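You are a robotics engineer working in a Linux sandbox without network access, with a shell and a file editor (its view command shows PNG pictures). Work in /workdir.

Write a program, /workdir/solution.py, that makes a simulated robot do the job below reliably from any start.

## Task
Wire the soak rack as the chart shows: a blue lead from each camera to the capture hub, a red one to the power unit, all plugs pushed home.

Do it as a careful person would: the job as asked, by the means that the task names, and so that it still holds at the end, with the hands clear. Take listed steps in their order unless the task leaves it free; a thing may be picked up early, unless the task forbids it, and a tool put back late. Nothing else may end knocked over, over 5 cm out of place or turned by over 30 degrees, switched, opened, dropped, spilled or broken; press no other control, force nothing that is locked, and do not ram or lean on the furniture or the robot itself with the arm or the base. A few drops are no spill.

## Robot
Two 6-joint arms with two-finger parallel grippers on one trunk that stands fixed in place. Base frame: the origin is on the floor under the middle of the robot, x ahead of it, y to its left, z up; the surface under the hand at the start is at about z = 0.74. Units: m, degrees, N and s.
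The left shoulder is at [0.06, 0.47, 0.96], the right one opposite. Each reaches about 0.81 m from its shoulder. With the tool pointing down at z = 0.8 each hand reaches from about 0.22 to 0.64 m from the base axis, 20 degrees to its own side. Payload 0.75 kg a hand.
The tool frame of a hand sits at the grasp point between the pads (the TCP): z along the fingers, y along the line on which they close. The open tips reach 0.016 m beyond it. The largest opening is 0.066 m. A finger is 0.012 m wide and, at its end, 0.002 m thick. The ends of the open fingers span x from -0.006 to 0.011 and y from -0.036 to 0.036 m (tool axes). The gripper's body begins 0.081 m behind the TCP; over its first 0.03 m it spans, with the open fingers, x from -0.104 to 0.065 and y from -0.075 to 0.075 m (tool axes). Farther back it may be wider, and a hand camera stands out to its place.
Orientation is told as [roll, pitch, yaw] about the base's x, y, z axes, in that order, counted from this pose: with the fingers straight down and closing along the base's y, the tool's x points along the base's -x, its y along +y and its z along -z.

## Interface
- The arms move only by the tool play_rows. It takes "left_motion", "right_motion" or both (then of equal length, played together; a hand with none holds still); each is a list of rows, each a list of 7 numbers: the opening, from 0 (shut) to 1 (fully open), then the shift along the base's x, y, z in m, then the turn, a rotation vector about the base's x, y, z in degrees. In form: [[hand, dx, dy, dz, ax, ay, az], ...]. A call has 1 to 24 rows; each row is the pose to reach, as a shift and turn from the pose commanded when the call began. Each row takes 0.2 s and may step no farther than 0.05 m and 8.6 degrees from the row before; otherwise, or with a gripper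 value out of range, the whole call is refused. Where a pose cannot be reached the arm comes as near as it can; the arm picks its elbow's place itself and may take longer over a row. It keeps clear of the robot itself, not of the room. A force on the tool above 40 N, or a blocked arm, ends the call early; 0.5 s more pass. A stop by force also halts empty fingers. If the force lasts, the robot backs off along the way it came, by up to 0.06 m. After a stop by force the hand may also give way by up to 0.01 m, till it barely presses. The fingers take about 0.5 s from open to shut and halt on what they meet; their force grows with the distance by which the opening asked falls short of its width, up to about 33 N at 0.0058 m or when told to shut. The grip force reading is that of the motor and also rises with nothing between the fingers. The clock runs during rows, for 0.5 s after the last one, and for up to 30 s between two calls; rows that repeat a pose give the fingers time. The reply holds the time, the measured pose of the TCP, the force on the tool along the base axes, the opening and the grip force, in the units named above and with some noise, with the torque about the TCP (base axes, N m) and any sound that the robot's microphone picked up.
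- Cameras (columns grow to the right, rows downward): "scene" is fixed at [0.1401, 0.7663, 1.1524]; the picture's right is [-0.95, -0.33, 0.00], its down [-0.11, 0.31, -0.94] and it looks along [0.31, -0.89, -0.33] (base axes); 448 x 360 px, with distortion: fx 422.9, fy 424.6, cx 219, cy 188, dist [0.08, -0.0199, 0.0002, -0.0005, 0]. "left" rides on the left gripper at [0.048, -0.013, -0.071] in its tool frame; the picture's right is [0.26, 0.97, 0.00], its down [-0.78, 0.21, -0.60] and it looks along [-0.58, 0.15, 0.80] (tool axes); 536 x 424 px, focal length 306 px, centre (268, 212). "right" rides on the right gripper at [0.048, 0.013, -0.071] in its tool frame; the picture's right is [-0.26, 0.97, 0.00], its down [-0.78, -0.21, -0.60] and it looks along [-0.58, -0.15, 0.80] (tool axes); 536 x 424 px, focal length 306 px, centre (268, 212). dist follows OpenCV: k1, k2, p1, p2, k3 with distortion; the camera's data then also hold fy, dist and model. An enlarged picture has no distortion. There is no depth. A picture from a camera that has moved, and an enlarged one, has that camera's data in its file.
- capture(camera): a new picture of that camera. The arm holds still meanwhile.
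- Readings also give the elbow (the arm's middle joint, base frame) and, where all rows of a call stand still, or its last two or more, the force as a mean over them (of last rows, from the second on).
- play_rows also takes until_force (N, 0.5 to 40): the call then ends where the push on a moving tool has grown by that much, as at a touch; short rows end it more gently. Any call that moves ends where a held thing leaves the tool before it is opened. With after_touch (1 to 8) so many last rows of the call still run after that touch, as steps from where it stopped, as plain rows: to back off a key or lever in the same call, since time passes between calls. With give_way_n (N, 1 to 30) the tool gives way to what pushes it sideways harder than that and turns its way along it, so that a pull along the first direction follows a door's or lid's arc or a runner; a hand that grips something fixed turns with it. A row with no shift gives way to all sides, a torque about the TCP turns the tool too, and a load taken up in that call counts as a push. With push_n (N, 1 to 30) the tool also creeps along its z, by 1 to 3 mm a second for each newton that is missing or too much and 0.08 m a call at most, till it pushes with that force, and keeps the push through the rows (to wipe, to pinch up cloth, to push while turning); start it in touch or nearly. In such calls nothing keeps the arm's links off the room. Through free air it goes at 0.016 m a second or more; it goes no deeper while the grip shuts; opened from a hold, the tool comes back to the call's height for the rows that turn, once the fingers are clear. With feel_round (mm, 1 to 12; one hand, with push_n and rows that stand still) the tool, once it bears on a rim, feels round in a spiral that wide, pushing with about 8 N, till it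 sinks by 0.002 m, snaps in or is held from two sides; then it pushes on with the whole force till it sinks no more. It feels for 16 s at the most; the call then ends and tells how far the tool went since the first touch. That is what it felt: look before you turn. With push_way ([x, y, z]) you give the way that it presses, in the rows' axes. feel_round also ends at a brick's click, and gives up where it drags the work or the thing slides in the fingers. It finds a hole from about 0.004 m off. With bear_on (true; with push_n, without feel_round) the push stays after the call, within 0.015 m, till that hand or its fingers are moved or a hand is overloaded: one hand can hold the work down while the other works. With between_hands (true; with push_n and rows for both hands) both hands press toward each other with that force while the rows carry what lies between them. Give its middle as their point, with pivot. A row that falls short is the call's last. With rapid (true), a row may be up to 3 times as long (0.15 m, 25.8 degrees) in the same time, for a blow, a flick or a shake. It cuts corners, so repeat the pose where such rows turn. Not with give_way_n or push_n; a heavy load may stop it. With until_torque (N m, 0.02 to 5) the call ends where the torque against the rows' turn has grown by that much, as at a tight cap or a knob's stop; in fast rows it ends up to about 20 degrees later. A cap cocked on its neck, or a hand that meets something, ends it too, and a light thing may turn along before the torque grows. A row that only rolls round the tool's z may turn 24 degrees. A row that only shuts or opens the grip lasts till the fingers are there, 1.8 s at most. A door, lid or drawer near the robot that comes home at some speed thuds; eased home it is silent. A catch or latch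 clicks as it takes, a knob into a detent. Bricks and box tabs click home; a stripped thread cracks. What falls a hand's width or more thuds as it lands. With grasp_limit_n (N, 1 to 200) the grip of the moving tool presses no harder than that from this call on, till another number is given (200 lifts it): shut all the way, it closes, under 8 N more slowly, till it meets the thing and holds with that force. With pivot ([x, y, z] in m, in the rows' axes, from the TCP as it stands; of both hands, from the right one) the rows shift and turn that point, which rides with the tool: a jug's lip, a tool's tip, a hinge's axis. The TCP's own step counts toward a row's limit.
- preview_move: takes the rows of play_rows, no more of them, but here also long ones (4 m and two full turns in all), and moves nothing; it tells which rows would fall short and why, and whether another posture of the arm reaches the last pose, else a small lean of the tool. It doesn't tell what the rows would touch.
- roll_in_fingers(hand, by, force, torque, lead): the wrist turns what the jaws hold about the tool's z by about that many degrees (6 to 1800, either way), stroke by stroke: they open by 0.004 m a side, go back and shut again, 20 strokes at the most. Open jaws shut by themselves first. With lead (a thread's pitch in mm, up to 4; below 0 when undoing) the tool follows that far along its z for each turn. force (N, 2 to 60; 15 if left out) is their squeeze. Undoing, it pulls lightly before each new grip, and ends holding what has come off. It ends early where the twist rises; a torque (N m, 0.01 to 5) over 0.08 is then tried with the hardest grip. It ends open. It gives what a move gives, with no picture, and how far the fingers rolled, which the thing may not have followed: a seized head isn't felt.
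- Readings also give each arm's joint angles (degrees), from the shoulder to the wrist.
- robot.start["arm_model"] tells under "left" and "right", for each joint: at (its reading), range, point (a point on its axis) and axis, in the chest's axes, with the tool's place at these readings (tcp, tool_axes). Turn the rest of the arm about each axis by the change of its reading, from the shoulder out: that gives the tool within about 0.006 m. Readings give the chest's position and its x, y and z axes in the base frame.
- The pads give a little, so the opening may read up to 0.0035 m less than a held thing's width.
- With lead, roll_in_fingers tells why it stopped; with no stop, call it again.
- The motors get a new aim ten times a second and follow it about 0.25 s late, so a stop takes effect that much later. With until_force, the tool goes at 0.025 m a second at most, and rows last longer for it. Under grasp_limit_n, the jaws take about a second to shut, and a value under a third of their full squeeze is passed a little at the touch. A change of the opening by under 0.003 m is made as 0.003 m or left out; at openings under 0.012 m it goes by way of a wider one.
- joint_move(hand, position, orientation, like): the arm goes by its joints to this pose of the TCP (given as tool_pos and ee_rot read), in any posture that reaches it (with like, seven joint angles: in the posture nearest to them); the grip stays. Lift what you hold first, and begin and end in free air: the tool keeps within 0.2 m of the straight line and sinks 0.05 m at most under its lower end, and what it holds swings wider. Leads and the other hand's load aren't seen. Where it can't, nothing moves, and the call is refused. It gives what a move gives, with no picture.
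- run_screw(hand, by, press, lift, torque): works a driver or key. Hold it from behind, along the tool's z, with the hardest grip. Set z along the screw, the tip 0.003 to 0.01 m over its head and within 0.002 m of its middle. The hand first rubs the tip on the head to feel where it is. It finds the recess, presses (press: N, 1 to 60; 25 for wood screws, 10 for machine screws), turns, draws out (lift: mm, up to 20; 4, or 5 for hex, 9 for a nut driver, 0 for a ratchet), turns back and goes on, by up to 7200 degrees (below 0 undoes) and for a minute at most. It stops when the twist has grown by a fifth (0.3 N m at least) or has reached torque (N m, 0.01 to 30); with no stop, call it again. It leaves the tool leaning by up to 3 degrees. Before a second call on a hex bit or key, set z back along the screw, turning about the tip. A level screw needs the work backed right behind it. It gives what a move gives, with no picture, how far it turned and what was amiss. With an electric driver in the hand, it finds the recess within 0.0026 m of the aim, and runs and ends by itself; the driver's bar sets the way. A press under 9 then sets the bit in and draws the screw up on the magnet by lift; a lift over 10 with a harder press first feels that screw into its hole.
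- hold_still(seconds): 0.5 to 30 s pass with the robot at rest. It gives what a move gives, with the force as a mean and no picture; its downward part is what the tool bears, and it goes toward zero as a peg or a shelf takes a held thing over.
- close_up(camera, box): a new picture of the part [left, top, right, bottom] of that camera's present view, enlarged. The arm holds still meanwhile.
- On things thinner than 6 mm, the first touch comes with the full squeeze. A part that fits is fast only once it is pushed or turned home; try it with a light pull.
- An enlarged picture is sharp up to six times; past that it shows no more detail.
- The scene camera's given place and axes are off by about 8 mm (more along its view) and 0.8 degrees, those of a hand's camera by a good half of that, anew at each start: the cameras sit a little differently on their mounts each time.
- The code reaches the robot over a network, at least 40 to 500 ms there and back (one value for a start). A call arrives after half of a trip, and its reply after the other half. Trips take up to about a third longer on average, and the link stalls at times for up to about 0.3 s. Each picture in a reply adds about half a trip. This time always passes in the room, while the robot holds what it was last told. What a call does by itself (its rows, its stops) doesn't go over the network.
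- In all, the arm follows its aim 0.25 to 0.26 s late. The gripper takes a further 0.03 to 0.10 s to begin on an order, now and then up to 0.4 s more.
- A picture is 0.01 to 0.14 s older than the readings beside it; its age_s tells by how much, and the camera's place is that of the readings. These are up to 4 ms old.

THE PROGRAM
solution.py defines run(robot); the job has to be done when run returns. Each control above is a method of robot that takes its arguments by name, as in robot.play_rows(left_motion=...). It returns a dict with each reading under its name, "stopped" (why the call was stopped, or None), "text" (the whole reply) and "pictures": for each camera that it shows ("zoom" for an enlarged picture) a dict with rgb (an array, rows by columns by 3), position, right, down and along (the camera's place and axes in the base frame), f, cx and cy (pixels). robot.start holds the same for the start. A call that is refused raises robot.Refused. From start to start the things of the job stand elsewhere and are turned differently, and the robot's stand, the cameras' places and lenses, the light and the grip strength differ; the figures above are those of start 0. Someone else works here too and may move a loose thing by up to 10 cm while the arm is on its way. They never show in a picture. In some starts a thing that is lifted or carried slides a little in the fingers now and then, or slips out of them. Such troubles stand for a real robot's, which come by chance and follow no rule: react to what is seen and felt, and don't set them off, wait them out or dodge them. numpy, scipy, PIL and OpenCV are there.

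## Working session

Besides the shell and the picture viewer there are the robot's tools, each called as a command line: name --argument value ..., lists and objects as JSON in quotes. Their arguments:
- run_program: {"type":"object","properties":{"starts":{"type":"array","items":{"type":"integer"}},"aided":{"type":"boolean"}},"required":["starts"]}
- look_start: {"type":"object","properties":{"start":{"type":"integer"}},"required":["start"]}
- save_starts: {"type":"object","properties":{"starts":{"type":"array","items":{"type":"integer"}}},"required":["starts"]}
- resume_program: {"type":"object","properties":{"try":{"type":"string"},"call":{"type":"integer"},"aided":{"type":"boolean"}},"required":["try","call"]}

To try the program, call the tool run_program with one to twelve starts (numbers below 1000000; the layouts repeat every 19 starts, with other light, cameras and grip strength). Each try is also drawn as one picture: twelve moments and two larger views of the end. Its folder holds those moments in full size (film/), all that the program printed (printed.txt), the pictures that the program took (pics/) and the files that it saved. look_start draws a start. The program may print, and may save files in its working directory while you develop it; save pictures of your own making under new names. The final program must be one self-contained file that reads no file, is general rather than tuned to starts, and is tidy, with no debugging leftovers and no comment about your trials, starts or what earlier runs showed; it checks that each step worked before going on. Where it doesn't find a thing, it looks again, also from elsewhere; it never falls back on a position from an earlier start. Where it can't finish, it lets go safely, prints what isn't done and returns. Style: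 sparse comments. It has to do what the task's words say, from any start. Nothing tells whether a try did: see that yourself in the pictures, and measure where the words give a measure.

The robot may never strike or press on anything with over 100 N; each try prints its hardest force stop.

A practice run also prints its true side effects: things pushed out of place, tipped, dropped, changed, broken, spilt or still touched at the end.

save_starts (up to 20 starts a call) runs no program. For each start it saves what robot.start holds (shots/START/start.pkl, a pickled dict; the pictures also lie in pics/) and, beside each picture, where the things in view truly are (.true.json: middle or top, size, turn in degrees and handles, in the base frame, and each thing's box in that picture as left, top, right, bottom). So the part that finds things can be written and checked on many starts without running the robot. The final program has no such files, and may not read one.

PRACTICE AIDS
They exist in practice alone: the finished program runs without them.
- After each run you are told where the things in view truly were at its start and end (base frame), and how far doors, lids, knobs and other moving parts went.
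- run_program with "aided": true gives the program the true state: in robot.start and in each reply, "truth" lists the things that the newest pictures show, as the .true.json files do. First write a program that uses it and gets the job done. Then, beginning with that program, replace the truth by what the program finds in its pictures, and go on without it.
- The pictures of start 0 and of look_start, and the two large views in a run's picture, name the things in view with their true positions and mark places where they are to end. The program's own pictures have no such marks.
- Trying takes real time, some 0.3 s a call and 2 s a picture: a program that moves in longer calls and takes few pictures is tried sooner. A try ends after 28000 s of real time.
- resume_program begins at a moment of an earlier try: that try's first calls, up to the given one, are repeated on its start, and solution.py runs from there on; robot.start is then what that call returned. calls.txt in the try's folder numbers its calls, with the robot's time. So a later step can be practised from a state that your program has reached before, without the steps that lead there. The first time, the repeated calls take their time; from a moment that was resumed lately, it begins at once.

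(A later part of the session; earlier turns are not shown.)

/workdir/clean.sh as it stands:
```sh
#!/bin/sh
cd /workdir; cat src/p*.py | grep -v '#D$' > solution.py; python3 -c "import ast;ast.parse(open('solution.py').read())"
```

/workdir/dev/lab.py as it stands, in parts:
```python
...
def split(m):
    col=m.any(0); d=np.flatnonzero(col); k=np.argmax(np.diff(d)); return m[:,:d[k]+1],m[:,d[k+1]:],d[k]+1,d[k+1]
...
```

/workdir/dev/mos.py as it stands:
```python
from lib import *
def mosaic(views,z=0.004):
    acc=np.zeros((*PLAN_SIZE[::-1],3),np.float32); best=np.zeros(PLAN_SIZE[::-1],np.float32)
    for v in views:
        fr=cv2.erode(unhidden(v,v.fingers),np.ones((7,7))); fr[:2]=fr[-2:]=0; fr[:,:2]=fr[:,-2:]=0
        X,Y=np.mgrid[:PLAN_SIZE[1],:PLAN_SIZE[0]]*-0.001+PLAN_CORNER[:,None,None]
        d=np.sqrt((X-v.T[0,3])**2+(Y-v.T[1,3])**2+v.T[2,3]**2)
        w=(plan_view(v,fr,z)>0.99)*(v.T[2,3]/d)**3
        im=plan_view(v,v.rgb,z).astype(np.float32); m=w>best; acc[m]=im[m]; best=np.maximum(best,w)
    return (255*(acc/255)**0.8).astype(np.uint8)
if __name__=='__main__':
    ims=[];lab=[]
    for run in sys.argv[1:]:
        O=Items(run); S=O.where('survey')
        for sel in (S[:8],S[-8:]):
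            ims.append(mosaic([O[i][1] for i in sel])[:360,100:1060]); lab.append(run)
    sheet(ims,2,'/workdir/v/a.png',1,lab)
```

View /workdir/v/a.png

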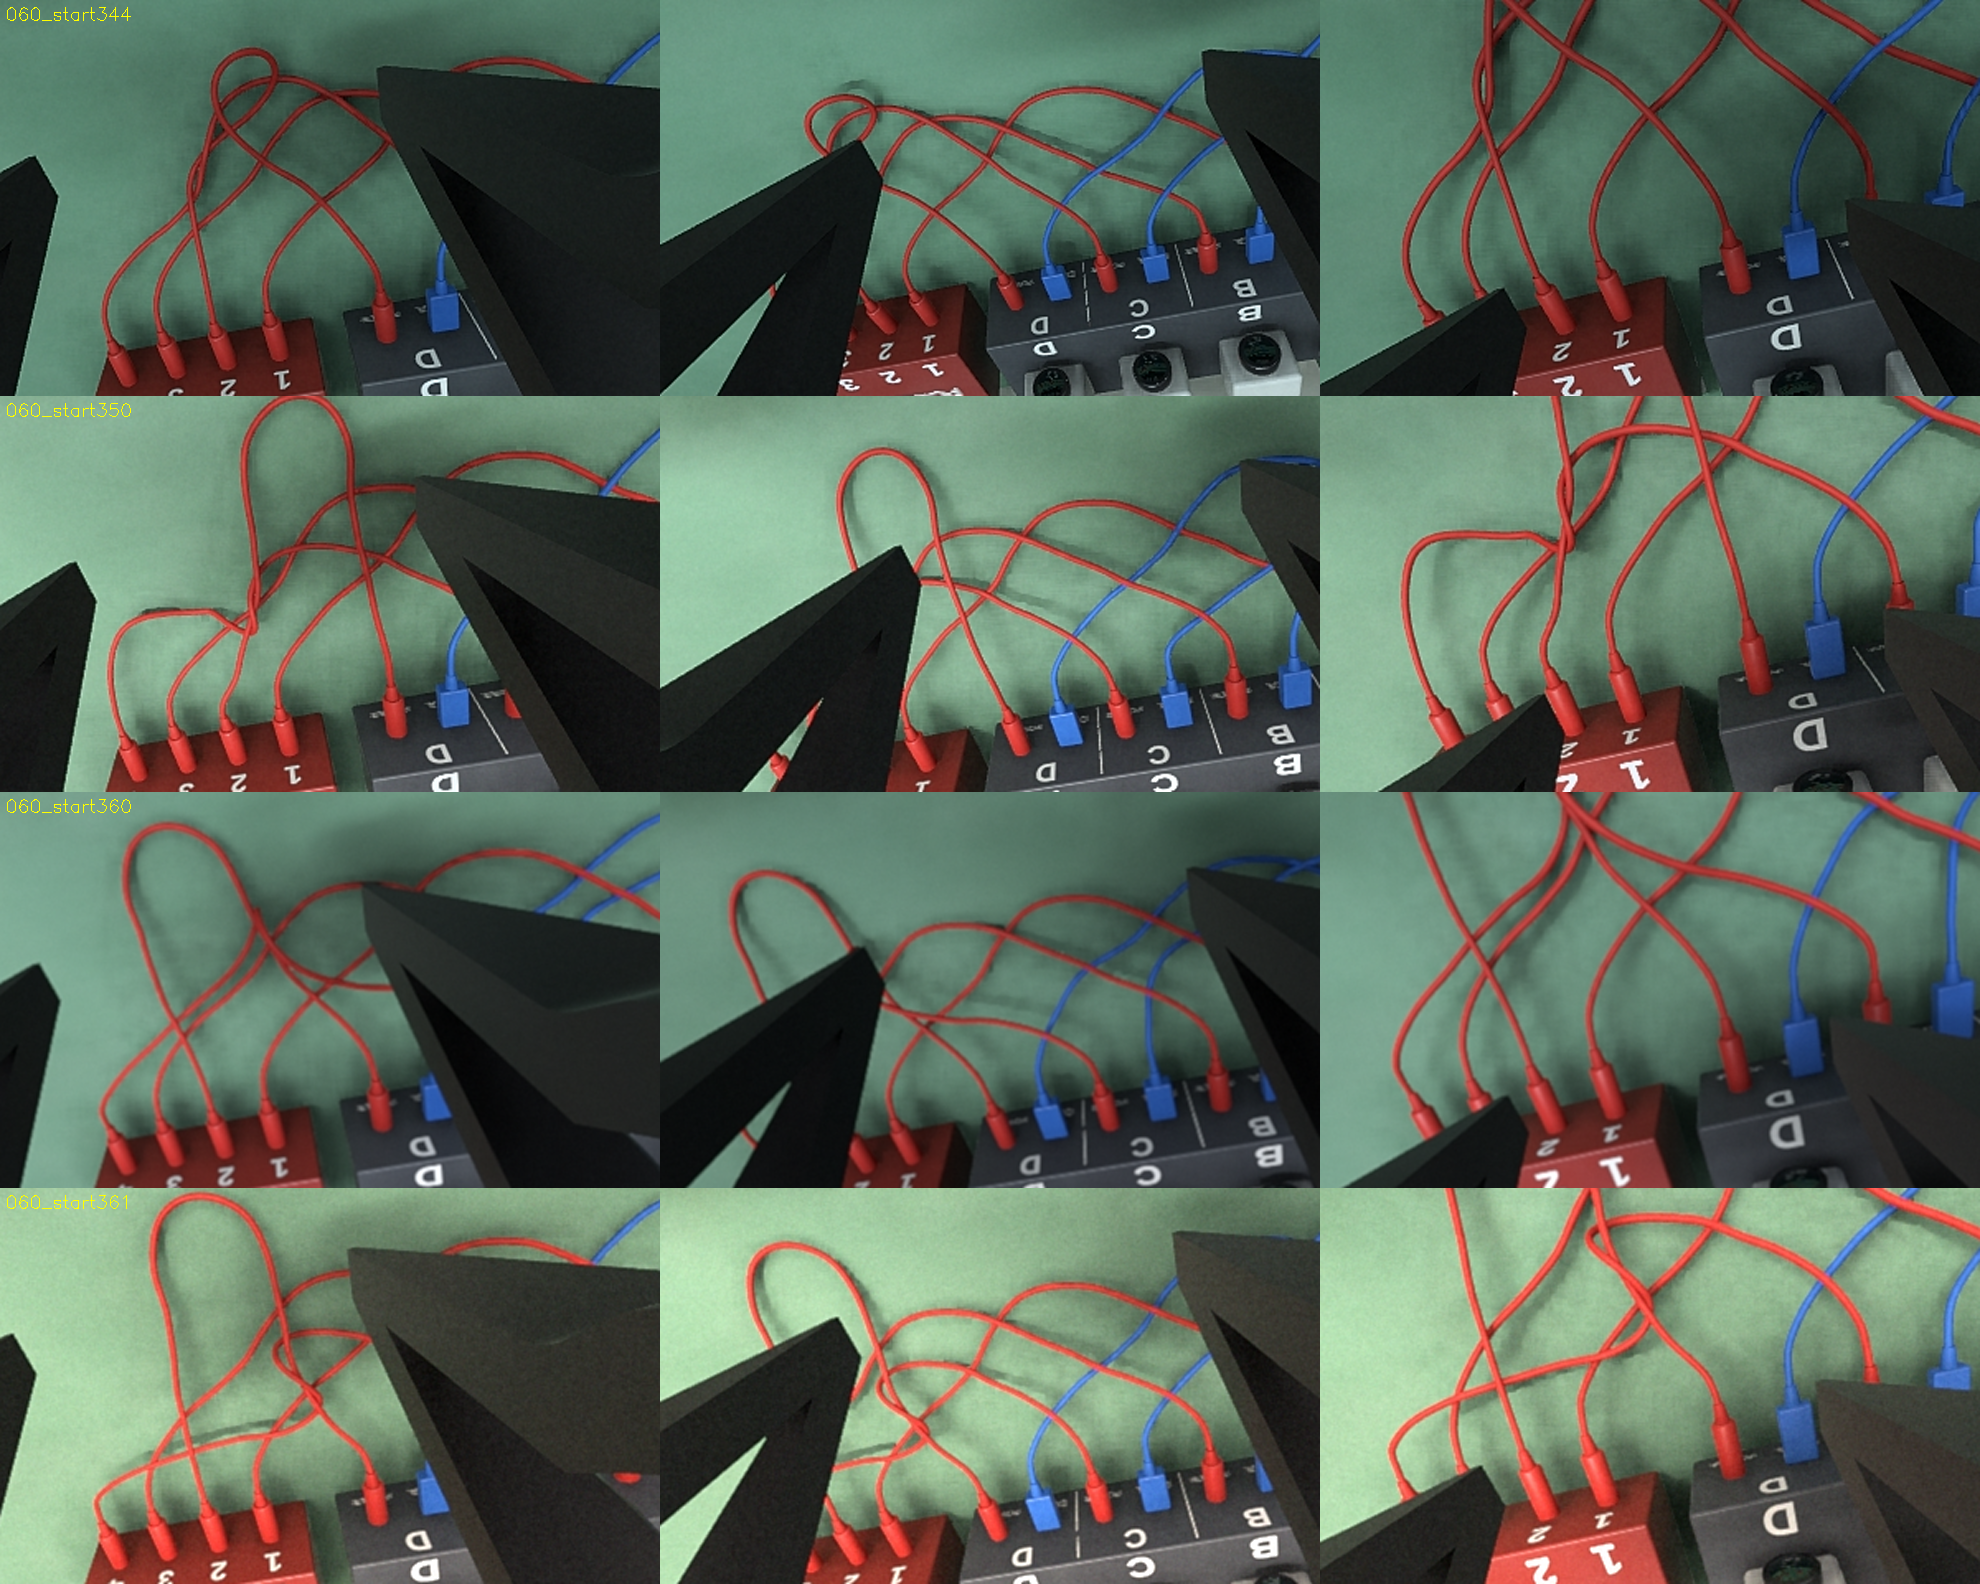

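```bash
cd /workdir; ./clean.sh; md5sum solution.py solution_058.py; grep -c '#D' solution.py; python3 -c "
S=[351,352,353,354,355,356,357,358,362,365,367,369]; print([(s,s%19) for s in S])"; ls runs | grep -E "start(351|352|353|354|355|356|357|358|362|365|367|369)$"
```

```text
ec1f18e440900087db3c3a7a9a44f930  solution.py
ec1f18e440900087db3c3a7a9a44f930  solution_058.py
0
[(351, 9), (352, 10), (353, 11), (354, 12), (355, 13), (356, 14), (357, 15), (358, 16), (362, 1), (365, 4), (367, 6), (369, 8)]
```

run_program --starts '[351,352,353,354,355,356,357,358,362,365,367,369]'

```text
start 351: the program ran to its end; ended at 2148 s after 1287 calls; force stops 1, the hardest at 40 N; side effects: none; picture: runs/061_start351/film.png
truly, at the start (base frame, m): data lead middle [0.331, 0.314, 0.742]; data plug middle [0.438, 0.36, 0.745], turned -79.0 degrees; data plug middle [0.447, 0.313, 0.745], turned -79.0 degrees; data lead middle [0.363, 0.228, 0.742]; data plug middle [0.472, 0.269, 0.745], turned -81.0 degrees; data plug middle [0.479, 0.221, 0.745], turned -81.0 degrees; data lead middle [0.349, 0.134, 0.742]; data plug middle [0.46, 0.167, 0.745], turned -85.0 degrees; data plug middle [0.464, 0.12, 0.745], turned -85.0 degrees; data lead middle [0.37, 0.009, 0.743]; data plug middle [0.467, 0.075, 0.745], turned -67.0 degrees; power lead middle [0.374, -0.062, 0.743]; power plug middle [0.489, -0.049, 0.746], turned -90.0 degrees; power plug middle [0.487, -0.097, 0.746], turned -97.0 degrees; power lead middle [0.329, -0.192, 0.742]; power plug middle [0.435, -0.144, 0.746], turned -78.0 degrees
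truly, at the end (base frame, m): data lead middle [0.408, 0.159, 0.756]; data plug middle [0.519, 0.213, 0.772], turned -90.0 degrees; data plug middle [0.519, 0.112, 0.772], turned -90.0 degrees; data lead middle [0.424, 0.163, 0.756]; data plug middle [0.519, 0.281, 0.772], turned -90.0 degrees; data plug middle [0.519, 0.042, 0.772], turned -90.0 degrees; data lead middle [0.436, 0.112, 0.756]; data plug middle [0.519, 0.247, 0.772], turned -90.0 degrees; data plug middle [0.519, -0.028, 0.773], turned -90.0 degrees; data lead middle [0.435, 0.041, 0.753]; data plug middle [0.519, 0.179, 0.772], turned -90.0 degrees; data plug middle [0.519, -0.098, 0.772], turned -90.0 degrees; power lead middle [0.433, -0.062, 0.754]; power plug middle [0.519, 0.078, 0.772], turned -90.0 degrees; power plug middle [0.519, -0.199, 0.771], turned -90.0 degrees; power lead middle [0.433, -0.128, 0.756]
All the plugs are home.

start 352: the program ran to its end; ended at 1845 s after 1198 calls; force stops 0; side effects: none; picture: runs/061_start352/film.png
truly, at the start (base frame, m): data lead middle [0.301, 0.379, 0.742]; data plug middle [0.416, 0.399, 0.745], turned -92.0 degrees; data plug middle [0.414, 0.351, 0.745], turned -92.0 degrees; data lead middle [0.273, 0.205, 0.742]; data plug middle [0.363, 0.279, 0.745], turned -63.0 degrees; data plug middle [0.385, 0.236, 0.745], turned -63.0 degrees; data lead middle [0.37, 0.202, 0.745]; data plug middle [0.485, 0.199, 0.745], turned -105.0 degrees; data plug middle [0.473, 0.152, 0.745], turned -105.0 degrees; data lead middle [0.371, 0.079, 0.742]; data plug middle [0.479, 0.097, 0.745], turned -81.0 degrees; data plug middle [0.487, 0.05, 0.745], turned -81.0 degrees; power lead middle [0.309, 0.034, 0.742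]; power plug middle [0.42, 0.044, 0.746], turned -96.0 degrees; power plug middle [0.423, -0.002, 0.746], turned -99.0 degrees; power lead middle [0.325, -0.026, 0.744]
truly, at the end (base frame, m): data lead middle [0.408, 0.21, 0.757]; data plug middle [0.519, 0.263, 0.772], turned -90.0 degrees; data plug middle [0.519, 0.162, 0.772], turned -90.0 degrees; data lead middle [0.424, 0.212, 0.757]; data plug middle [0.519, 0.331, 0.772], turned -90.0 degrees; data plug middle [0.519, 0.092, 0.772], turned -90.0 degrees; data lead middle [0.459, 0.16, 0.764]; data plug middle [0.519, 0.022, 0.772], turned -90.0 degrees; data plug middle [0.519, 0.297, 0.772], turned -89.0 degrees; data lead middle [0.438, 0.1, 0.754]; data plug middle [0.519, 0.229, 0.772], turned -90.0 degrees; data plug middle [0.519, -0.048, 0.772], turned -90.0 degrees; power lead middle [0.434, -0.01, 0.753]; power plug middle [0.519, 0.128, 0.772], turned -90.0 degrees; power plug middle [0.519, -0.149, 0.772], turned -91.0 degrees; power lead middle [0.434, -0.083, 0.756]
All the plugs are home.

start 353: the program ran to its end; ended at 2576 s after 1463 calls; force stops 2, the hardest at 40 N; side effects: none; picture: runs/061_start353/film.png
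truly, at the start (base frame, m): data lead middle [0.39, 0.381, 0.742]; data plug middle [0.506, 0.371, 0.745], turned -107.0 degrees; data plug middle [0.492, 0.325, 0.745], turned -107.0 degrees; data lead middle [0.288, 0.169, 0.743]; data plug middle [0.385, 0.237, 0.745], turned -68.0 degrees; data plug middle [0.4, 0.191, 0.745], turned -70.0 degrees; data lead middle [0.33, 0.117, 0.743]; data plug middle [0.442, 0.147, 0.745], turned -87.0 degrees; data plug middle [0.445, 0.099, 0.745], turned -88.0 degrees; data lead middle [0.37, 0.042, 0.743]; data plug middle [0.486, 0.061, 0.745], turned -94.0 degrees; data plug middle [0.481, 0.013, 0.745], turned -95.0 degrees; power lead middle [0.369, -0.014, 0.743]; power plug middle [0.482, -0.028, 0.746], turned -102.0 degrees; power plug middle [0.472, -0.073, 0.746], turned -109.0 degrees; power lead middle [0.361, -0.178, 0.742]
truly, at the end (base frame, m): data lead middle [0.408, 0.16, 0.756]; data plug middle [0.519, 0.213, 0.772], turned -90.0 degrees; data plug middle [0.519, 0.112, 0.772], turned -90.0 degrees; data lead middle [0.424, 0.156, 0.758]; data plug middle [0.519, 0.281, 0.772], turned -90.0 degrees; data plug middle [0.519, 0.042, 0.772], turned -90.0 degrees; data lead middle [0.433, 0.113, 0.755]; data plug middle [0.519, 0.247, 0.771], turned -90.0 degrees; data plug middle [0.519, -0.028, 0.772], turned -90.0 degrees; data lead middle [0.46, 0.043, 0.76]; data plug middle [0.519, 0.179, 0.771], turned -91.0 degrees; data plug middle [0.519, -0.098, 0.772], turned -90.0 degrees; power lead middle [0.436, -0.059, 0.754]; power plug middle [0.519, 0.078, 0.772], turned -90.0 degrees; power plug middle [0.519, -0.199, 0.772], turned -90.0 degrees; power lead middle [0.434, -0.128, 0.756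]
Trouble with the blue plug for hub port 4: the fingers came down on something
All the plugs are home.

start 354: the program ran to its end; ended at 1836 s after 1125 calls; force stops 1, the hardest at 40 N; side effects: none; picture: runs/061_start354/film.png
truly, at the start (base frame, m): data lead middle [0.324, 0.334, 0.743]; data plug middle [0.432, 0.375, 0.745], turned -82.0 degrees; data plug middle [0.44, 0.328, 0.745], turned -82.0 degrees; data lead middle [0.296, 0.289, 0.743]; data plug middle [0.407, 0.245, 0.745], turned -116.0 degrees; data plug middle [0.375, 0.21, 0.745], turned -125.0 degrees; data lead middle [0.339, 0.186, 0.742]; data plug middle [0.447, 0.144, 0.745], turned -123.0 degrees; data plug middle [0.421, 0.104, 0.745], turned -123.0 degrees; data lead middle [0.339, 0.047, 0.742]; data plug middle [0.455, 0.057, 0.745], turned -97.0 degrees; data plug middle [0.449, 0.009, 0.745], turned -97.0 degrees; power lead middle [0.355, -0.024, 0.742]; power plug middle [0.472, -0.031, 0.746], turned -105.0 degrees; power plug middle [0.459, -0.077, 0.746], turned -105.0 degrees; power lead middle [0.319, -0.21, 0.742]
truly, at the end (base frame, m): data lead middle [0.419, 0.174, 0.761]; data plug middle [0.519, 0.213, 0.772], turned -90.0 degrees; data plug middle [0.519, 0.112, 0.772], turned -90.0 degrees; data lead middle [0.44, 0.152, 0.76]; data plug middle [0.519, 0.281, 0.772], turned -90.0 degrees; data plug middle [0.519, 0.042, 0.772], turned -90.0 degrees; data lead middle [0.435, 0.112, 0.755]; data plug middle [0.519, 0.247, 0.772], turned -90.0 degrees; data plug middle [0.519, -0.028, 0.772], turned -90.0 degrees; data lead middle [0.435, 0.042, 0.753]; data plug middle [0.519, 0.179, 0.772], turned -90.0 degrees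; data plug middle [0.519, -0.098, 0.772], turned -90.0 degrees; power lead middle [0.434, -0.06, 0.754]; power plug middle [0.519, 0.078, 0.772], turned -89.0 degrees; power plug middle [0.519, -0.199, 0.772], turned -90.0 degrees; power lead middle [0.433, -0.129, 0.756]
All the plugs are home.

start 355: the program ran to its end; ended at 1788 s after 1094 calls; force stops 2, the hardest at 40 N; side effects: none; picture: runs/061_start355/film.png
truly, at the start (base frame, m): data lead middle [0.336, 0.365, 0.742]; data plug middle [0.449, 0.388, 0.745], turned -87.0 degrees; data plug middle [0.451, 0.34, 0.745], turned -93.0 degrees; data lead middle [0.363, 0.289, 0.742]; data plug middle [0.474, 0.26, 0.745], turned -115.0 degrees; data plug middle [0.456, 0.216, 0.745], turned -117.0 degrees; data lead middle [0.273, 0.048, 0.742]; data plug middle [0.382, 0.089, 0.745], turned -82.0 degrees; data plug middle [0.389, 0.041, 0.745], turned -82.0 degrees; data lead middle [0.349, 0.026, 0.743]; data plug middle [0.461, 0.044, 0.745], turned -92.0 degrees; data plug middle [0.46, -0.004, 0.745], turned -92.0 degrees; power lead middle [0.364, -0.051, 0.742]; power plug middle [0.48, -0.042, 0.746], turned -98.0 degrees; power plug middle [0.474, -0.09, 0.746], turned -98.0 degrees; power lead middle [0.355, -0.125, 0.742]
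truly, at the end (base frame, m): data lead middle [0.408, 0.159, 0.756]; data plug middle [0.519, 0.213, 0.772], turned -90.0 degrees; data plug middle [0.519, 0.112, 0.772], turned -90.0 degrees; data lead middle [0.424, 0.162, 0.756]; data plug middle [0.519, 0.281, 0.772], turned -90.0 degrees; data plug middle [0.519, 0.042, 0.772], turned -90.0 degrees; data lead middle [0.435, 0.112, 0.756]; data plug middle [0.519, 0.247, 0.772], turned -90.0 degrees; data plug middle [0.519, -0.028, 0.772], turned -90.0 degrees; data lead middle [0.435, 0.042, 0.753]; data plug middle [0.519, 0.179, 0.772], turned -90.0 degrees; data plug middle [0.519, -0.098, 0.772], turned -90.0 degrees; power lead middle [0.436, -0.065, 0.755]; power plug middle [0.519, 0.078, 0.772], turned -89.0 degrees; power plug middle [0.519, -0.199, 0.772], turned -90.0 degrees; power lead middle [0.451, -0.13, 0.763]
All the plugs are home.

start 356: the program ran to its end; ended at 1971 s after 1152 calls; force stops 0; side effects: none; picture: runs/061_start356/film.png
truly, at the start (base frame, m): data lead middle [0.379, 0.209, 0.742]; data plug middle [0.492, 0.236, 0.745], turned -88.0 degrees; data plug middle [0.493, 0.188, 0.745], turned -88.0 degrees; data lead middle [0.31, 0.084, 0.742]; data plug middle [0.388, 0.167, 0.745], turned -67.0 degrees; data plug middle [0.42, 0.128, 0.745], turned -59.0 degrees; data lead middle [0.309, 0.056, 0.745]; data plug middle [0.427, 0.07, 0.745], turned -96.0 degrees; data plug middle [0.417, 0.022, 0.745], turned -93.0 degrees; data lead middle [0.335, -0.049, 0.742]; data plug middle [0.446, -0.014, 0.745], turned -84.0 degrees; data plug middle [0.45, -0.062, 0.745], turned -84.0 degrees; power lead middle [0.373, -0.123, 0.742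]; power plug middle [0.488, -0.136, 0.746], turned -108.0 degrees; power plug middle [0.473, -0.182, 0.746], turned -108.0 degrees; power lead middle [0.263, -0.199, 0.742]
truly, at the end (base frame, m): data lead middle [0.408, 0.059, 0.756]; data plug middle [0.519, 0.113, 0.772], turned -90.0 degrees; data plug middle [0.519, 0.012, 0.772], turned -90.0 degrees; data lead middle [0.425, 0.064, 0.756]; data plug middle [0.519, 0.181, 0.772], turned -90.0 degrees; data plug middle [0.519, -0.058, 0.772], turned -90.0 degrees; data lead middle [0.434, 0.008, 0.755]; data plug middle [0.519, 0.147, 0.772], turned -90.0 degrees; data plug middle [0.519, -0.128, 0.772], turned -90.0 degrees; data lead middle [0.435, -0.059, 0.753]; data plug middle [0.519, 0.079, 0.772], turned -90.0 degrees; data plug middle [0.519, -0.198, 0.772], turned -90.0 degrees; power lead middle [0.434, -0.163, 0.755]; power plug middle [0.519, -0.022, 0.772], turned -90.0 degrees; power plug middle [0.519, -0.299, 0.772], turned -90.0 degrees; power lead middle [0.433, -0.227, 0.755]
All the plugs are home.

start 357: the program ran to its end; ended at 1800 s after 1127 calls; force stops 2, the hardest at 40 N; side effects: none; picture: runs/061_start357/film.png
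truly, at the start (base frame, m): data lead middle [0.316, 0.289, 0.742]; data plug middle [0.421, 0.34, 0.745], turned -74.0 degrees; data plug middle [0.431, 0.294, 0.745], turned -83.0 degrees; data lead middle [0.3, 0.239, 0.743]; data plug middle [0.416, 0.241, 0.745], turned -99.0 degrees; data plug middle [0.408, 0.193, 0.745], turned -98.0 degrees; data lead middle [0.349, 0.153, 0.742]; data plug middle [0.466, 0.152, 0.745], turned -102.0 degrees; data plug middle [0.455, 0.105, 0.745], turned -102.0 degrees; data lead middle [0.335, 0.008, 0.742]; data plug middle [0.439, 0.061, 0.745], turned -75.0 degrees; data plug middle [0.451, 0.014, 0.745], turned -75.0 degrees; power lead middle [0.32, -0.101, 0.742]; power plug middle [0.413, -0.034, 0.746], turned -66.0 degrees; power plug middle [0.435, -0.076, 0.746], turned -66.0 degrees; power lead middle [0.315, -0.15, 0.744]
truly, at the end (base frame, m): data lead middle [0.408, 0.159, 0.756]; data plug middle [0.519, 0.213, 0.772], turned -90.0 degrees; data plug middle [0.519, 0.112, 0.772], turned -90.0 degrees; data lead middle [0.424, 0.162, 0.756]; data plug middle [0.519, 0.281, 0.772], turned -90.0 degrees; data plug middle [0.519, 0.042, 0.772], turned -90.0 degrees; data lead middle [0.435, 0.111, 0.756]; data plug middle [0.519, 0.247, 0.772], turned -90.0 degrees; data plug middle [0.519, -0.028, 0.772], turned -90.0 degrees; data lead middle [0.435, 0.041, 0.754]; data plug middle [0.519, 0.179, 0.772], turned -90.0 degrees; data plug middle [0.519, -0.098, 0.772], turned -90.0 degrees; power lead middle [0.435, -0.064, 0.756]; power plug middle [0.519, 0.078, 0.772], turned -90.0 degrees; power plug middle [0.519, -0.199, 0.772], turned -91.0 degrees; power lead middle [0.433, -0.129, 0.757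]
All the plugs are home.

start 358: the program ran to its end; ended at 1583 s after 1048 calls; force stops 0; side effects: none; picture: runs/061_start358/film.png
truly, at the start (base frame, m): data lead middle [0.366, 0.392, 0.742]; data plug middle [0.472, 0.344, 0.745], turned -103.0 degrees; data lead middle [0.309, 0.214, 0.742]; data plug middle [0.412, 0.268, 0.745], turned -74.0 degrees; data plug middle [0.425, 0.222, 0.745], turned -74.0 degrees; data lead middle [0.341, 0.143, 0.742]; data plug middle [0.451, 0.181, 0.745], turned -83.0 degrees; data plug middle [0.457, 0.133, 0.745], turned -83.0 degrees; data lead middle [0.309, 0.027, 0.742]; data plug middle [0.422, 0.057, 0.745], turned -87.0 degrees; data plug middle [0.424, 0.009, 0.745], turned -87.0 degrees; power lead middle [0.359, -0.067, 0.742]; power plug middle [0.471, -0.035, 0.746], turned -86.0 degrees; power plug middle [0.475, -0.083, 0.746], turned -86.0 degrees; power lead middle [0.289, -0.162, 0.742]; power plug middle [0.397, -0.118, 0.746], turned -80.0 degrees
truly, at the end (base frame, m): data lead middle [0.408, 0.16, 0.756]; data plug middle [0.519, 0.213, 0.772], turned -90.0 degrees; data plug middle [0.519, 0.112, 0.772], turned -90.0 degrees; data lead middle [0.424, 0.162, 0.756]; data plug middle [0.519, 0.281, 0.772], turned -90.0 degrees; data plug middle [0.519, 0.042, 0.773], turned -90.0 degrees; data lead middle [0.434, 0.111, 0.756]; data plug middle [0.519, 0.247, 0.772], turned -90.0 degrees; data plug middle [0.519, -0.028, 0.772], turned -90.0 degrees; data lead middle [0.436, 0.042, 0.754]; data plug middle [0.519, 0.179, 0.772], turned -90.0 degrees; data plug middle [0.519, -0.098, 0.772], turned -90.0 degrees; power lead middle [0.435, -0.059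, 0.754]; power plug middle [0.519, 0.078, 0.772], turned -90.0 degrees; power plug middle [0.519, -0.199, 0.772], turned -90.0 degrees; power lead middle [0.434, -0.129, 0.755]
All the plugs are home.

start 362: the program ran to its end; ended at 2275 s after 1128 calls; force stops 2, the hardest at 40 N; side effects: none; picture: runs/061_start362/film.png
truly, at the start (base frame, m): data lead middle [0.308, 0.276, 0.742]; data plug middle [0.397, 0.351, 0.745], turned -62.0 degrees; data plug middle [0.419, 0.308, 0.745], turned -62.0 degrees; data lead middle [0.307, 0.203, 0.744]; data plug middle [0.421, 0.239, 0.745], turned -80.0 degrees; data plug middle [0.42, 0.193, 0.745], turned -84.0 degrees; data lead middle [0.336, 0.153, 0.743]; data plug middle [0.453, 0.149, 0.745], turned -101.0 degrees; data plug middle [0.44, 0.103, 0.745], turned -104.0 degrees; data lead middle [0.345, 0.025, 0.742]; data plug middle [0.457, 0.055, 0.745], turned -87.0 degrees; data plug middle [0.46, 0.007, 0.745], turned -87.0 degrees; power lead middle [0.307, -0.053, 0.742]; power plug middle [0.422, -0.036, 0.746], turned -93.0 degrees; power plug middle [0.419, -0.083, 0.746], turned -93.0 degrees; power lead middle [0.366, -0.118, 0.742]
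truly, at the end (base frame, m): data lead middle [0.408, 0.159, 0.756]; data plug middle [0.519, 0.213, 0.772], turned -90.0 degrees; data plug middle [0.519, 0.112, 0.772], turned -90.0 degrees; data lead middle [0.424, 0.162, 0.756]; data plug middle [0.519, 0.281, 0.772], turned -90.0 degrees; data plug middle [0.519, 0.042, 0.772], turned -90.0 degrees; data lead middle [0.435, 0.112, 0.756]; data plug middle [0.519, 0.247, 0.772], turned -90.0 degrees; data plug middle [0.519, -0.028, 0.772], turned -90.0 degrees; data lead middle [0.436, 0.042, 0.754]; data plug middle [0.519, 0.179, 0.772], turned -90.0 degrees; power lead middle [0.434, -0.059, 0.755]; power plug middle [0.519, 0.078, 0.772], turned -90.0 degrees; power lead middle [0.434, -0.133, 0.757]; power plug middle [0.519, 0.008, 0.772], turned -90.0 degrees; power lead middle [0.424, -0.182, 0.755]
All the plugs are home.

start 365: the program ran to its end; ended at 2333 s after 1442 calls; force stops 2, the hardest at 40 N; side effects: none; picture: runs/061_start365/film.png
truly, at the start (base frame, m): data lead middle [0.365, 0.395, 0.744]; data plug middle [0.477, 0.441, 0.745], turned -81.0 degrees; data plug middle [0.477, 0.392, 0.745], turned -77.0 degrees; data lead middle [0.354, 0.372, 0.743]; data plug middle [0.467, 0.347, 0.745], turned -112.0 degrees; data plug middle [0.448, 0.304, 0.745], turned -114.0 degrees; data lead middle [0.308, 0.222, 0.743]; data plug middle [0.424, 0.242, 0.745], turned -91.0 degrees; data plug middle [0.42, 0.196, 0.745], turned -93.0 degrees; data lead middle [0.329, 0.162, 0.743]; data plug middle [0.444, 0.152, 0.745], turned -105.0 degrees; data plug middle [0.432, 0.106, 0.745], turned -108.0 degrees; power lead middle [0.371, 0.03, 0.742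]; power plug middle [0.482, 0.065, 0.746], turned -85.0 degrees; power plug middle [0.487, 0.017, 0.746], turned -85.0 degrees; power lead middle [0.302, -0.019, 0.745]
truly, at the end (base frame, m): data lead middle [0.413, 0.263, 0.755]; data plug middle [0.519, 0.313, 0.772], turned -90.0 degrees; data plug middle [0.519, 0.212, 0.772], turned -90.0 degrees; data lead middle [0.424, 0.262, 0.756]; data plug middle [0.519, 0.381, 0.772], turned -90.0 degrees; data plug middle [0.519, 0.142, 0.772], turned -90.0 degrees; data lead middle [0.434, 0.209, 0.756]; data plug middle [0.519, 0.347, 0.772], turned -90.0 degrees; data plug middle [0.519, 0.072, 0.772], turned -90.0 degrees; data lead middle [0.436, 0.142, 0.756]; data plug middle [0.519, 0.279, 0.772], turned -90.0 degrees; power lead middle [0.434, 0.043, 0.755]; power plug middle [0.519, 0.178, 0.772], turned -90.0 degrees; power lead middle [0.439, -0.032, 0.76]; power plug middle [0.519, 0.108, 0.772], turned -92.0 degrees; power plug middle [0.519, -0.167, 0.772], turned 90.0 degrees
Trouble with the blue plug for hub port 1: the left arm stopped in row 1 (left hand): the force on the tool passed its limit at 40 N (the readings are from after the stop); the commanded pose is now the measured one
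All the plugs are home.

start 367: the program ran to its end; ended at 1776 s after 1088 calls; force stops 1, the hardest at 40 N; side effects: none; picture: runs/061_start367/film.png
truly, at the start (base frame, m): data lead middle [0.388, 0.276, 0.744]; data plug middle [0.493, 0.328, 0.745], turned -74.0 degrees; data plug middle [0.504, 0.281, 0.745], turned -76.0 degrees; data lead middle [0.359, 0.248, 0.742]; data plug middle [0.47, 0.212, 0.745], turned -117.0 degrees; data plug middle [0.445, 0.171, 0.745], turned -115.0 degrees; data lead middle [0.297, 0.057, 0.743]; data plug middle [0.4, 0.113, 0.745], turned -73.0 degrees; data plug middle [0.412, 0.066, 0.745], turned -71.0 degrees; data lead middle [0.367, 0.025, 0.744]; data plug middle [0.484, 0.047, 0.745], turned -91.0 degrees; data plug middle [0.478, 0.0, 0.745], turned -96.0 degrees; power lead middle [0.36, -0.046, 0.745]; power plug middle [0.473, -0.067, 0.746], turned -112.0 degrees; power plug middle [0.457, -0.112, 0.746], turned -113.0 degrees; power lead middle [0.273, -0.163, 0.742]
truly, at the end (base frame, m): data lead middle [0.408, 0.109, 0.756]; data plug middle [0.519, 0.163, 0.772], turned -90.0 degrees; data plug middle [0.519, 0.062, 0.772], turned -90.0 degrees; data lead middle [0.426, 0.115, 0.757]; data plug middle [0.519, 0.231, 0.772], turned -90.0 degrees; data plug middle [0.519, -0.008, 0.772], turned -90.0 degrees; data lead middle [0.438, 0.06, 0.753]; data plug middle [0.519, 0.197, 0.772], turned -90.0 degrees; data plug middle [0.519, -0.078, 0.772], turned -90.0 degrees; data lead middle [0.451, -0.019, 0.756]; data plug middle [0.519, 0.129, 0.772], turned -90.0 degrees; data plug middle [0.519, -0.148, 0.772], turned -90.0 degrees; power lead middle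 [0.465, -0.091, 0.764]; power plug middle [0.519, 0.028, 0.772], turned -90.0 degrees; power plug middle [0.519, -0.249, 0.772], turned -91.0 degrees; power lead middle [0.433, -0.178, 0.757]
Trouble with the blue plug for camera B: it is not right home
All the plugs are home.

start 369: the program ran to its end; ended at 2585 s after 1556 calls; force stops 1, the hardest at 40 N; side effects: none; picture: runs/061_start369/film.png
truly, at the start (base frame, m): data lead middle [0.338, 0.394, 0.742]; data plug middle [0.453, 0.372, 0.745], turned -113.0 degrees; data plug middle [0.434, 0.328, 0.745], turned -113.0 degrees; data lead middle [0.36, 0.221, 0.742]; data plug middle [0.469, 0.261, 0.745], turned -82.0 degrees; data plug middle [0.476, 0.213, 0.745], turned -82.0 degrees; data lead middle [0.355, 0.148, 0.742]; data plug middle [0.47, 0.167, 0.745], turned -93.0 degrees; data plug middle [0.468, 0.119, 0.745], turned -93.0 degrees; data lead middle [0.321, 0.075, 0.742]; data plug middle [0.437, 0.08, 0.745], turned -99.0 degrees; data plug middle [0.429, 0.033, 0.745], turned -99.0 degrees; power lead middle [0.353, -0.101, 0.742]; power plug middle [0.451, -0.038, 0.746], turned -73.0 degrees; power plug middle [0.468, -0.082, 0.746], turned -70.0 degrees; power lead middle [0.342, -0.121, 0.745]
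truly, at the end (base frame, m): data lead middle [0.408, 0.159, 0.756]; data plug middle [0.519, 0.213, 0.772], turned -90.0 degrees; data plug middle [0.519, 0.112, 0.772], turned -90.0 degrees; data lead middle [0.424, 0.163, 0.755]; data plug middle [0.519, 0.281, 0.772], turned -90.0 degrees; data plug middle [0.519, 0.042, 0.772], turned -90.0 degrees; data lead middle [0.436, 0.114, 0.756]; data plug middle [0.519, 0.247, 0.772], turned -90.0 degrees; data plug middle [0.519, -0.028, 0.772], turned -90.0 degrees; data lead middle [0.437, 0.04, 0.753]; data plug middle [0.519, 0.179, 0.772], turned -89.0 degrees; data plug middle [0.519, -0.098, 0.772], turned -90.0 degrees; power lead middle [0.436, -0.06, 0.751]; power plug middle [0.519, 0.078, 0.772], turned -89.0 degrees; power plug middle [0.519, -0.199, 0.772], turned -90.0 degrees; power lead middle [0.479, -0.147, 0.775]
Trouble with the red plug for camera B: it sits badly in the fingers
Trouble with the red plug for camera D: it could not be made out in the fingers
Trouble with the red plug for power unit port 4: it is not right home
Trouble with the red plug for camera B: it is no longer where it was
All the plugs are home.
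```

save_starts --starts '[351,352,353,354,355,356,357,358,362,365,367,369]'

```text
shots/351: start.pkl, pics/000_scene.true.json, pics/000_right.true.json, pics/000_left.true.json
shots/352: start.pkl, pics/000_scene.true.json, pics/000_right.true.json, pics/000_left.true.json
shots/353: start.pkl, pics/000_scene.true.json, pics/000_right.true.json, pics/000_left.true.json
shots/354: start.pkl, pics/000_scene.true.json, pics/000_right.true.json, pics/000_left.true.json
shots/355: start.pkl, pics/000_scene.true.json, pics/000_right.true.json, pics/000_left.true.json
shots/356: start.pkl, pics/000_scene.true.json, pics/000_right.true.json, pics/000_left.true.json
shots/357: start.pkl, pics/000_scene.true.json, pics/000_right.true.json, pics/000_left.true.json
shots/358: start.pkl, pics/000_scene.true.json, pics/000_right.true.json, pics/000_left.true.json
shots/362: start.pkl, pics/000_scene.true.json, pics/000_right.true.json, pics/000_left.true.json
shots/365: start.pkl, pics/000_scene.true.json, pics/000_right.true.json, pics/000_left.true.json
shots/367: start.pkl, pics/000_scene.true.json, pics/000_right.true.json, pics/000_left.true.json
shots/369: start.pkl, pics/000_scene.true.json, pics/000_right.true.json, pics/000_left.true.json
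```

```bash
cd /workdir/dev; OMP_NUM_THREADS=1 python3 endmos.py $(cd ../runs; ls -d 061_*)
```

```text
(no output)
```

View /workdir/v/a.png

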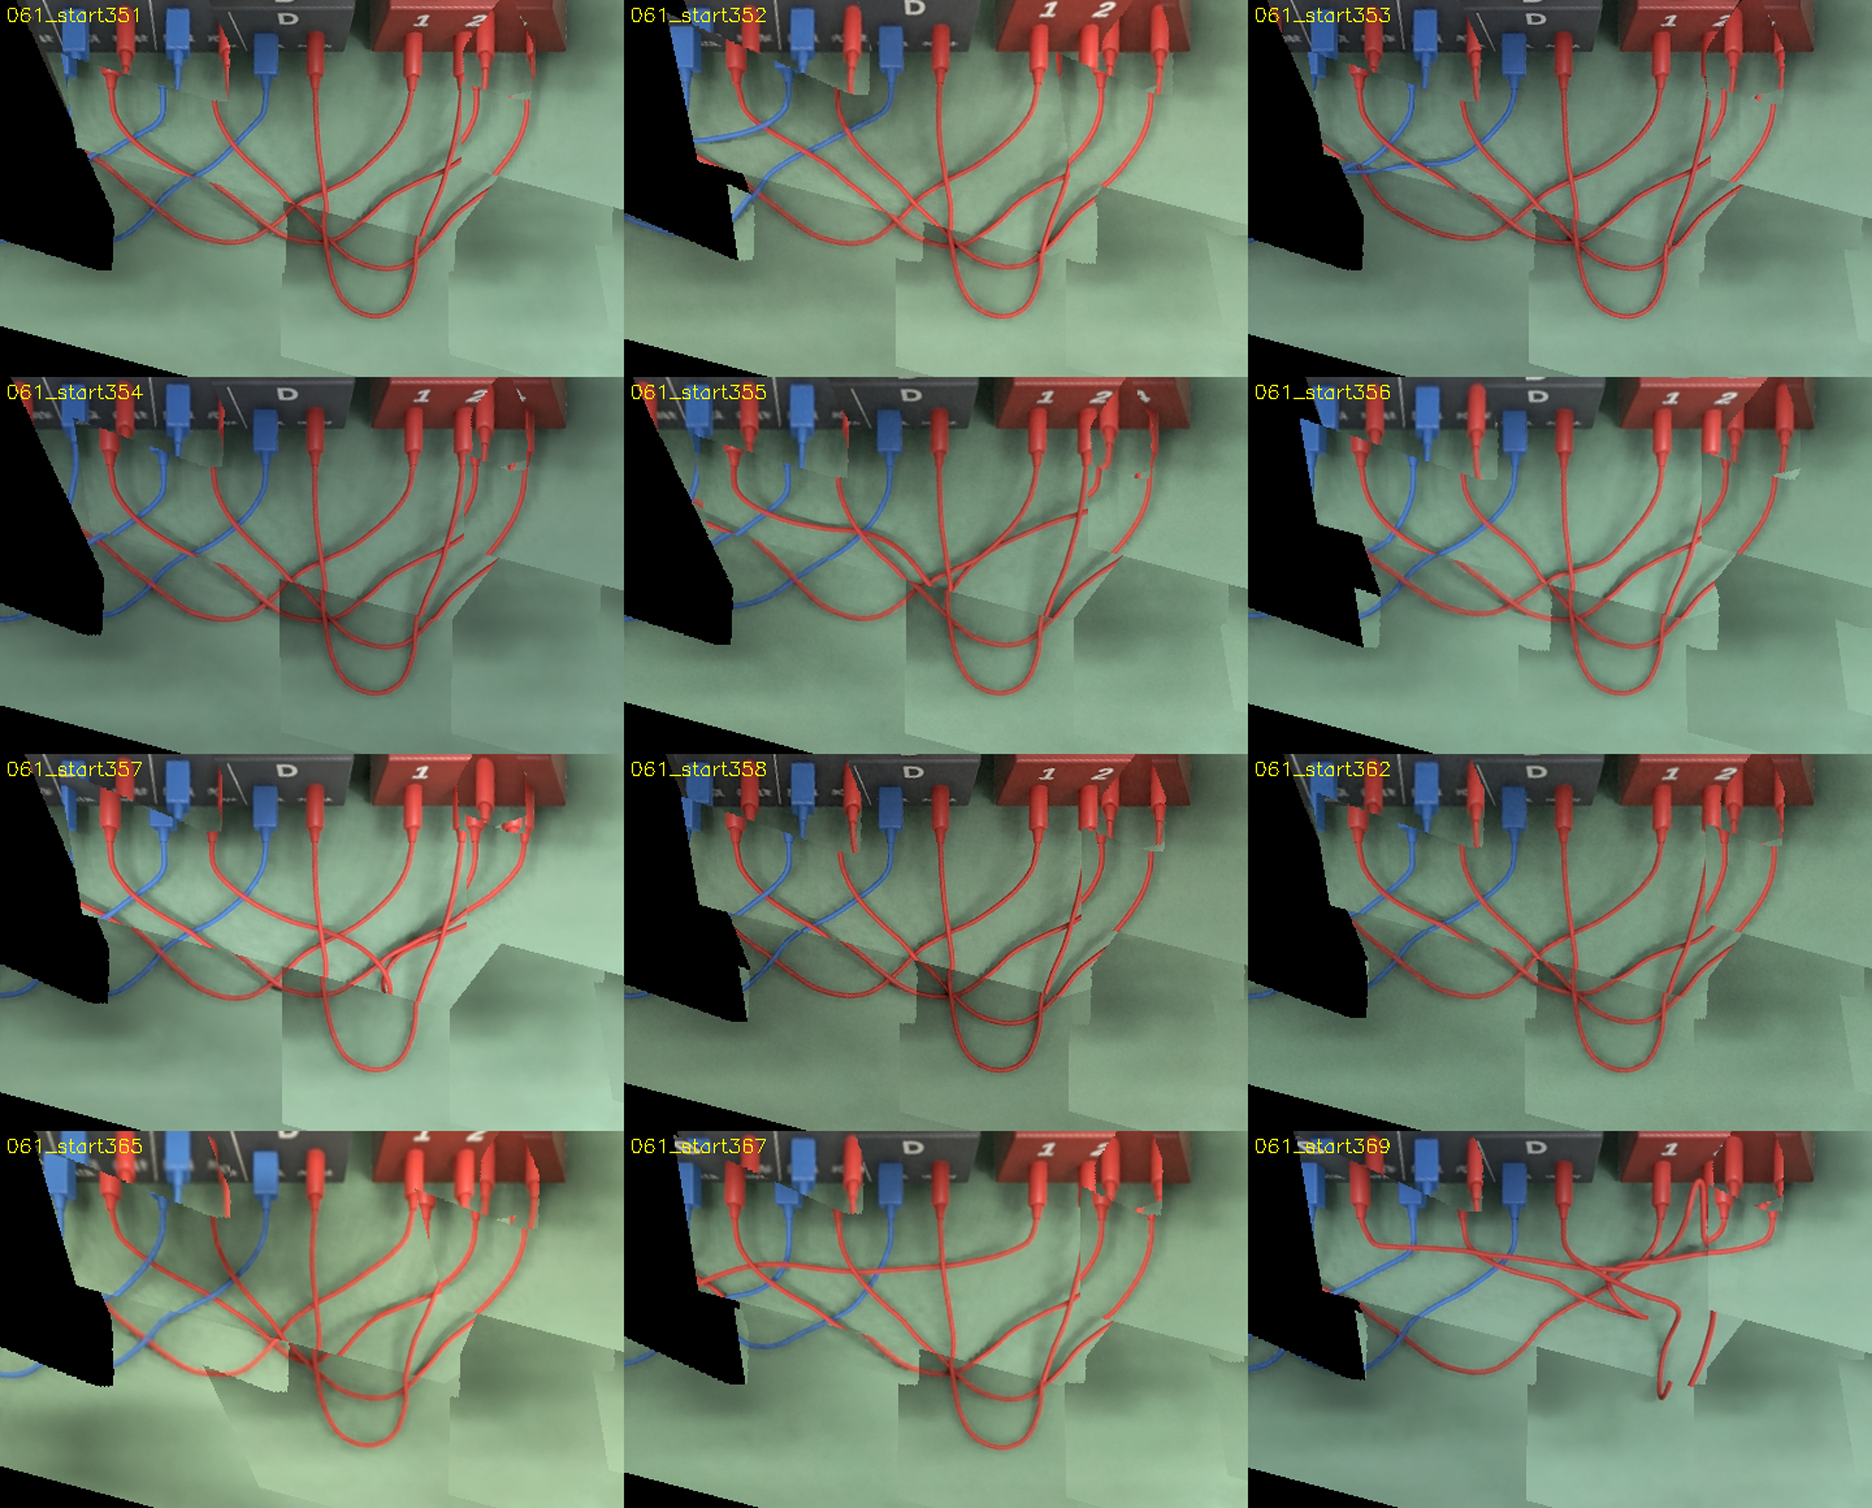

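```bash
cd /workdir/dev; python3 - <<'E'
import glob,os,cv2,numpy as np
def pics(run): return sorted(glob.glob(f'/workdir/runs/{run}/pics/*_right.png'),key=lambda f:int(os.path.basename(f).split('_')[0]))
F=pics('061_start369')[-6:]
ims=[cv2.resize(cv2.imread(F[k]),None,fx=1.85,fy=1.85,interpolation=cv2.INTER_CUBIC) for k in (2,3,4,5)]
cv2.imwrite('/workdir/v/a.png',np.vstack([np.hstack(ims[:2]),np.hstack(ims[2:])]))
rows=[]
for run in ('061_start355','061_start357'):
    F=pics(run)[-6:]
    rows.append(np.hstack([cv2.resize(cv2.imread(F[k])[y:y+240,x:x+400],None,fx=1.65,fy=1.65,interpolation=cv2.INTER_CUBIC) for k,x,y in ((3,130,80),(4,30,90),(5,40,0))]))
cv2.imwrite('/workdir/v/c.png',np.vstack(rows))
E
```

```text
(no output)
```

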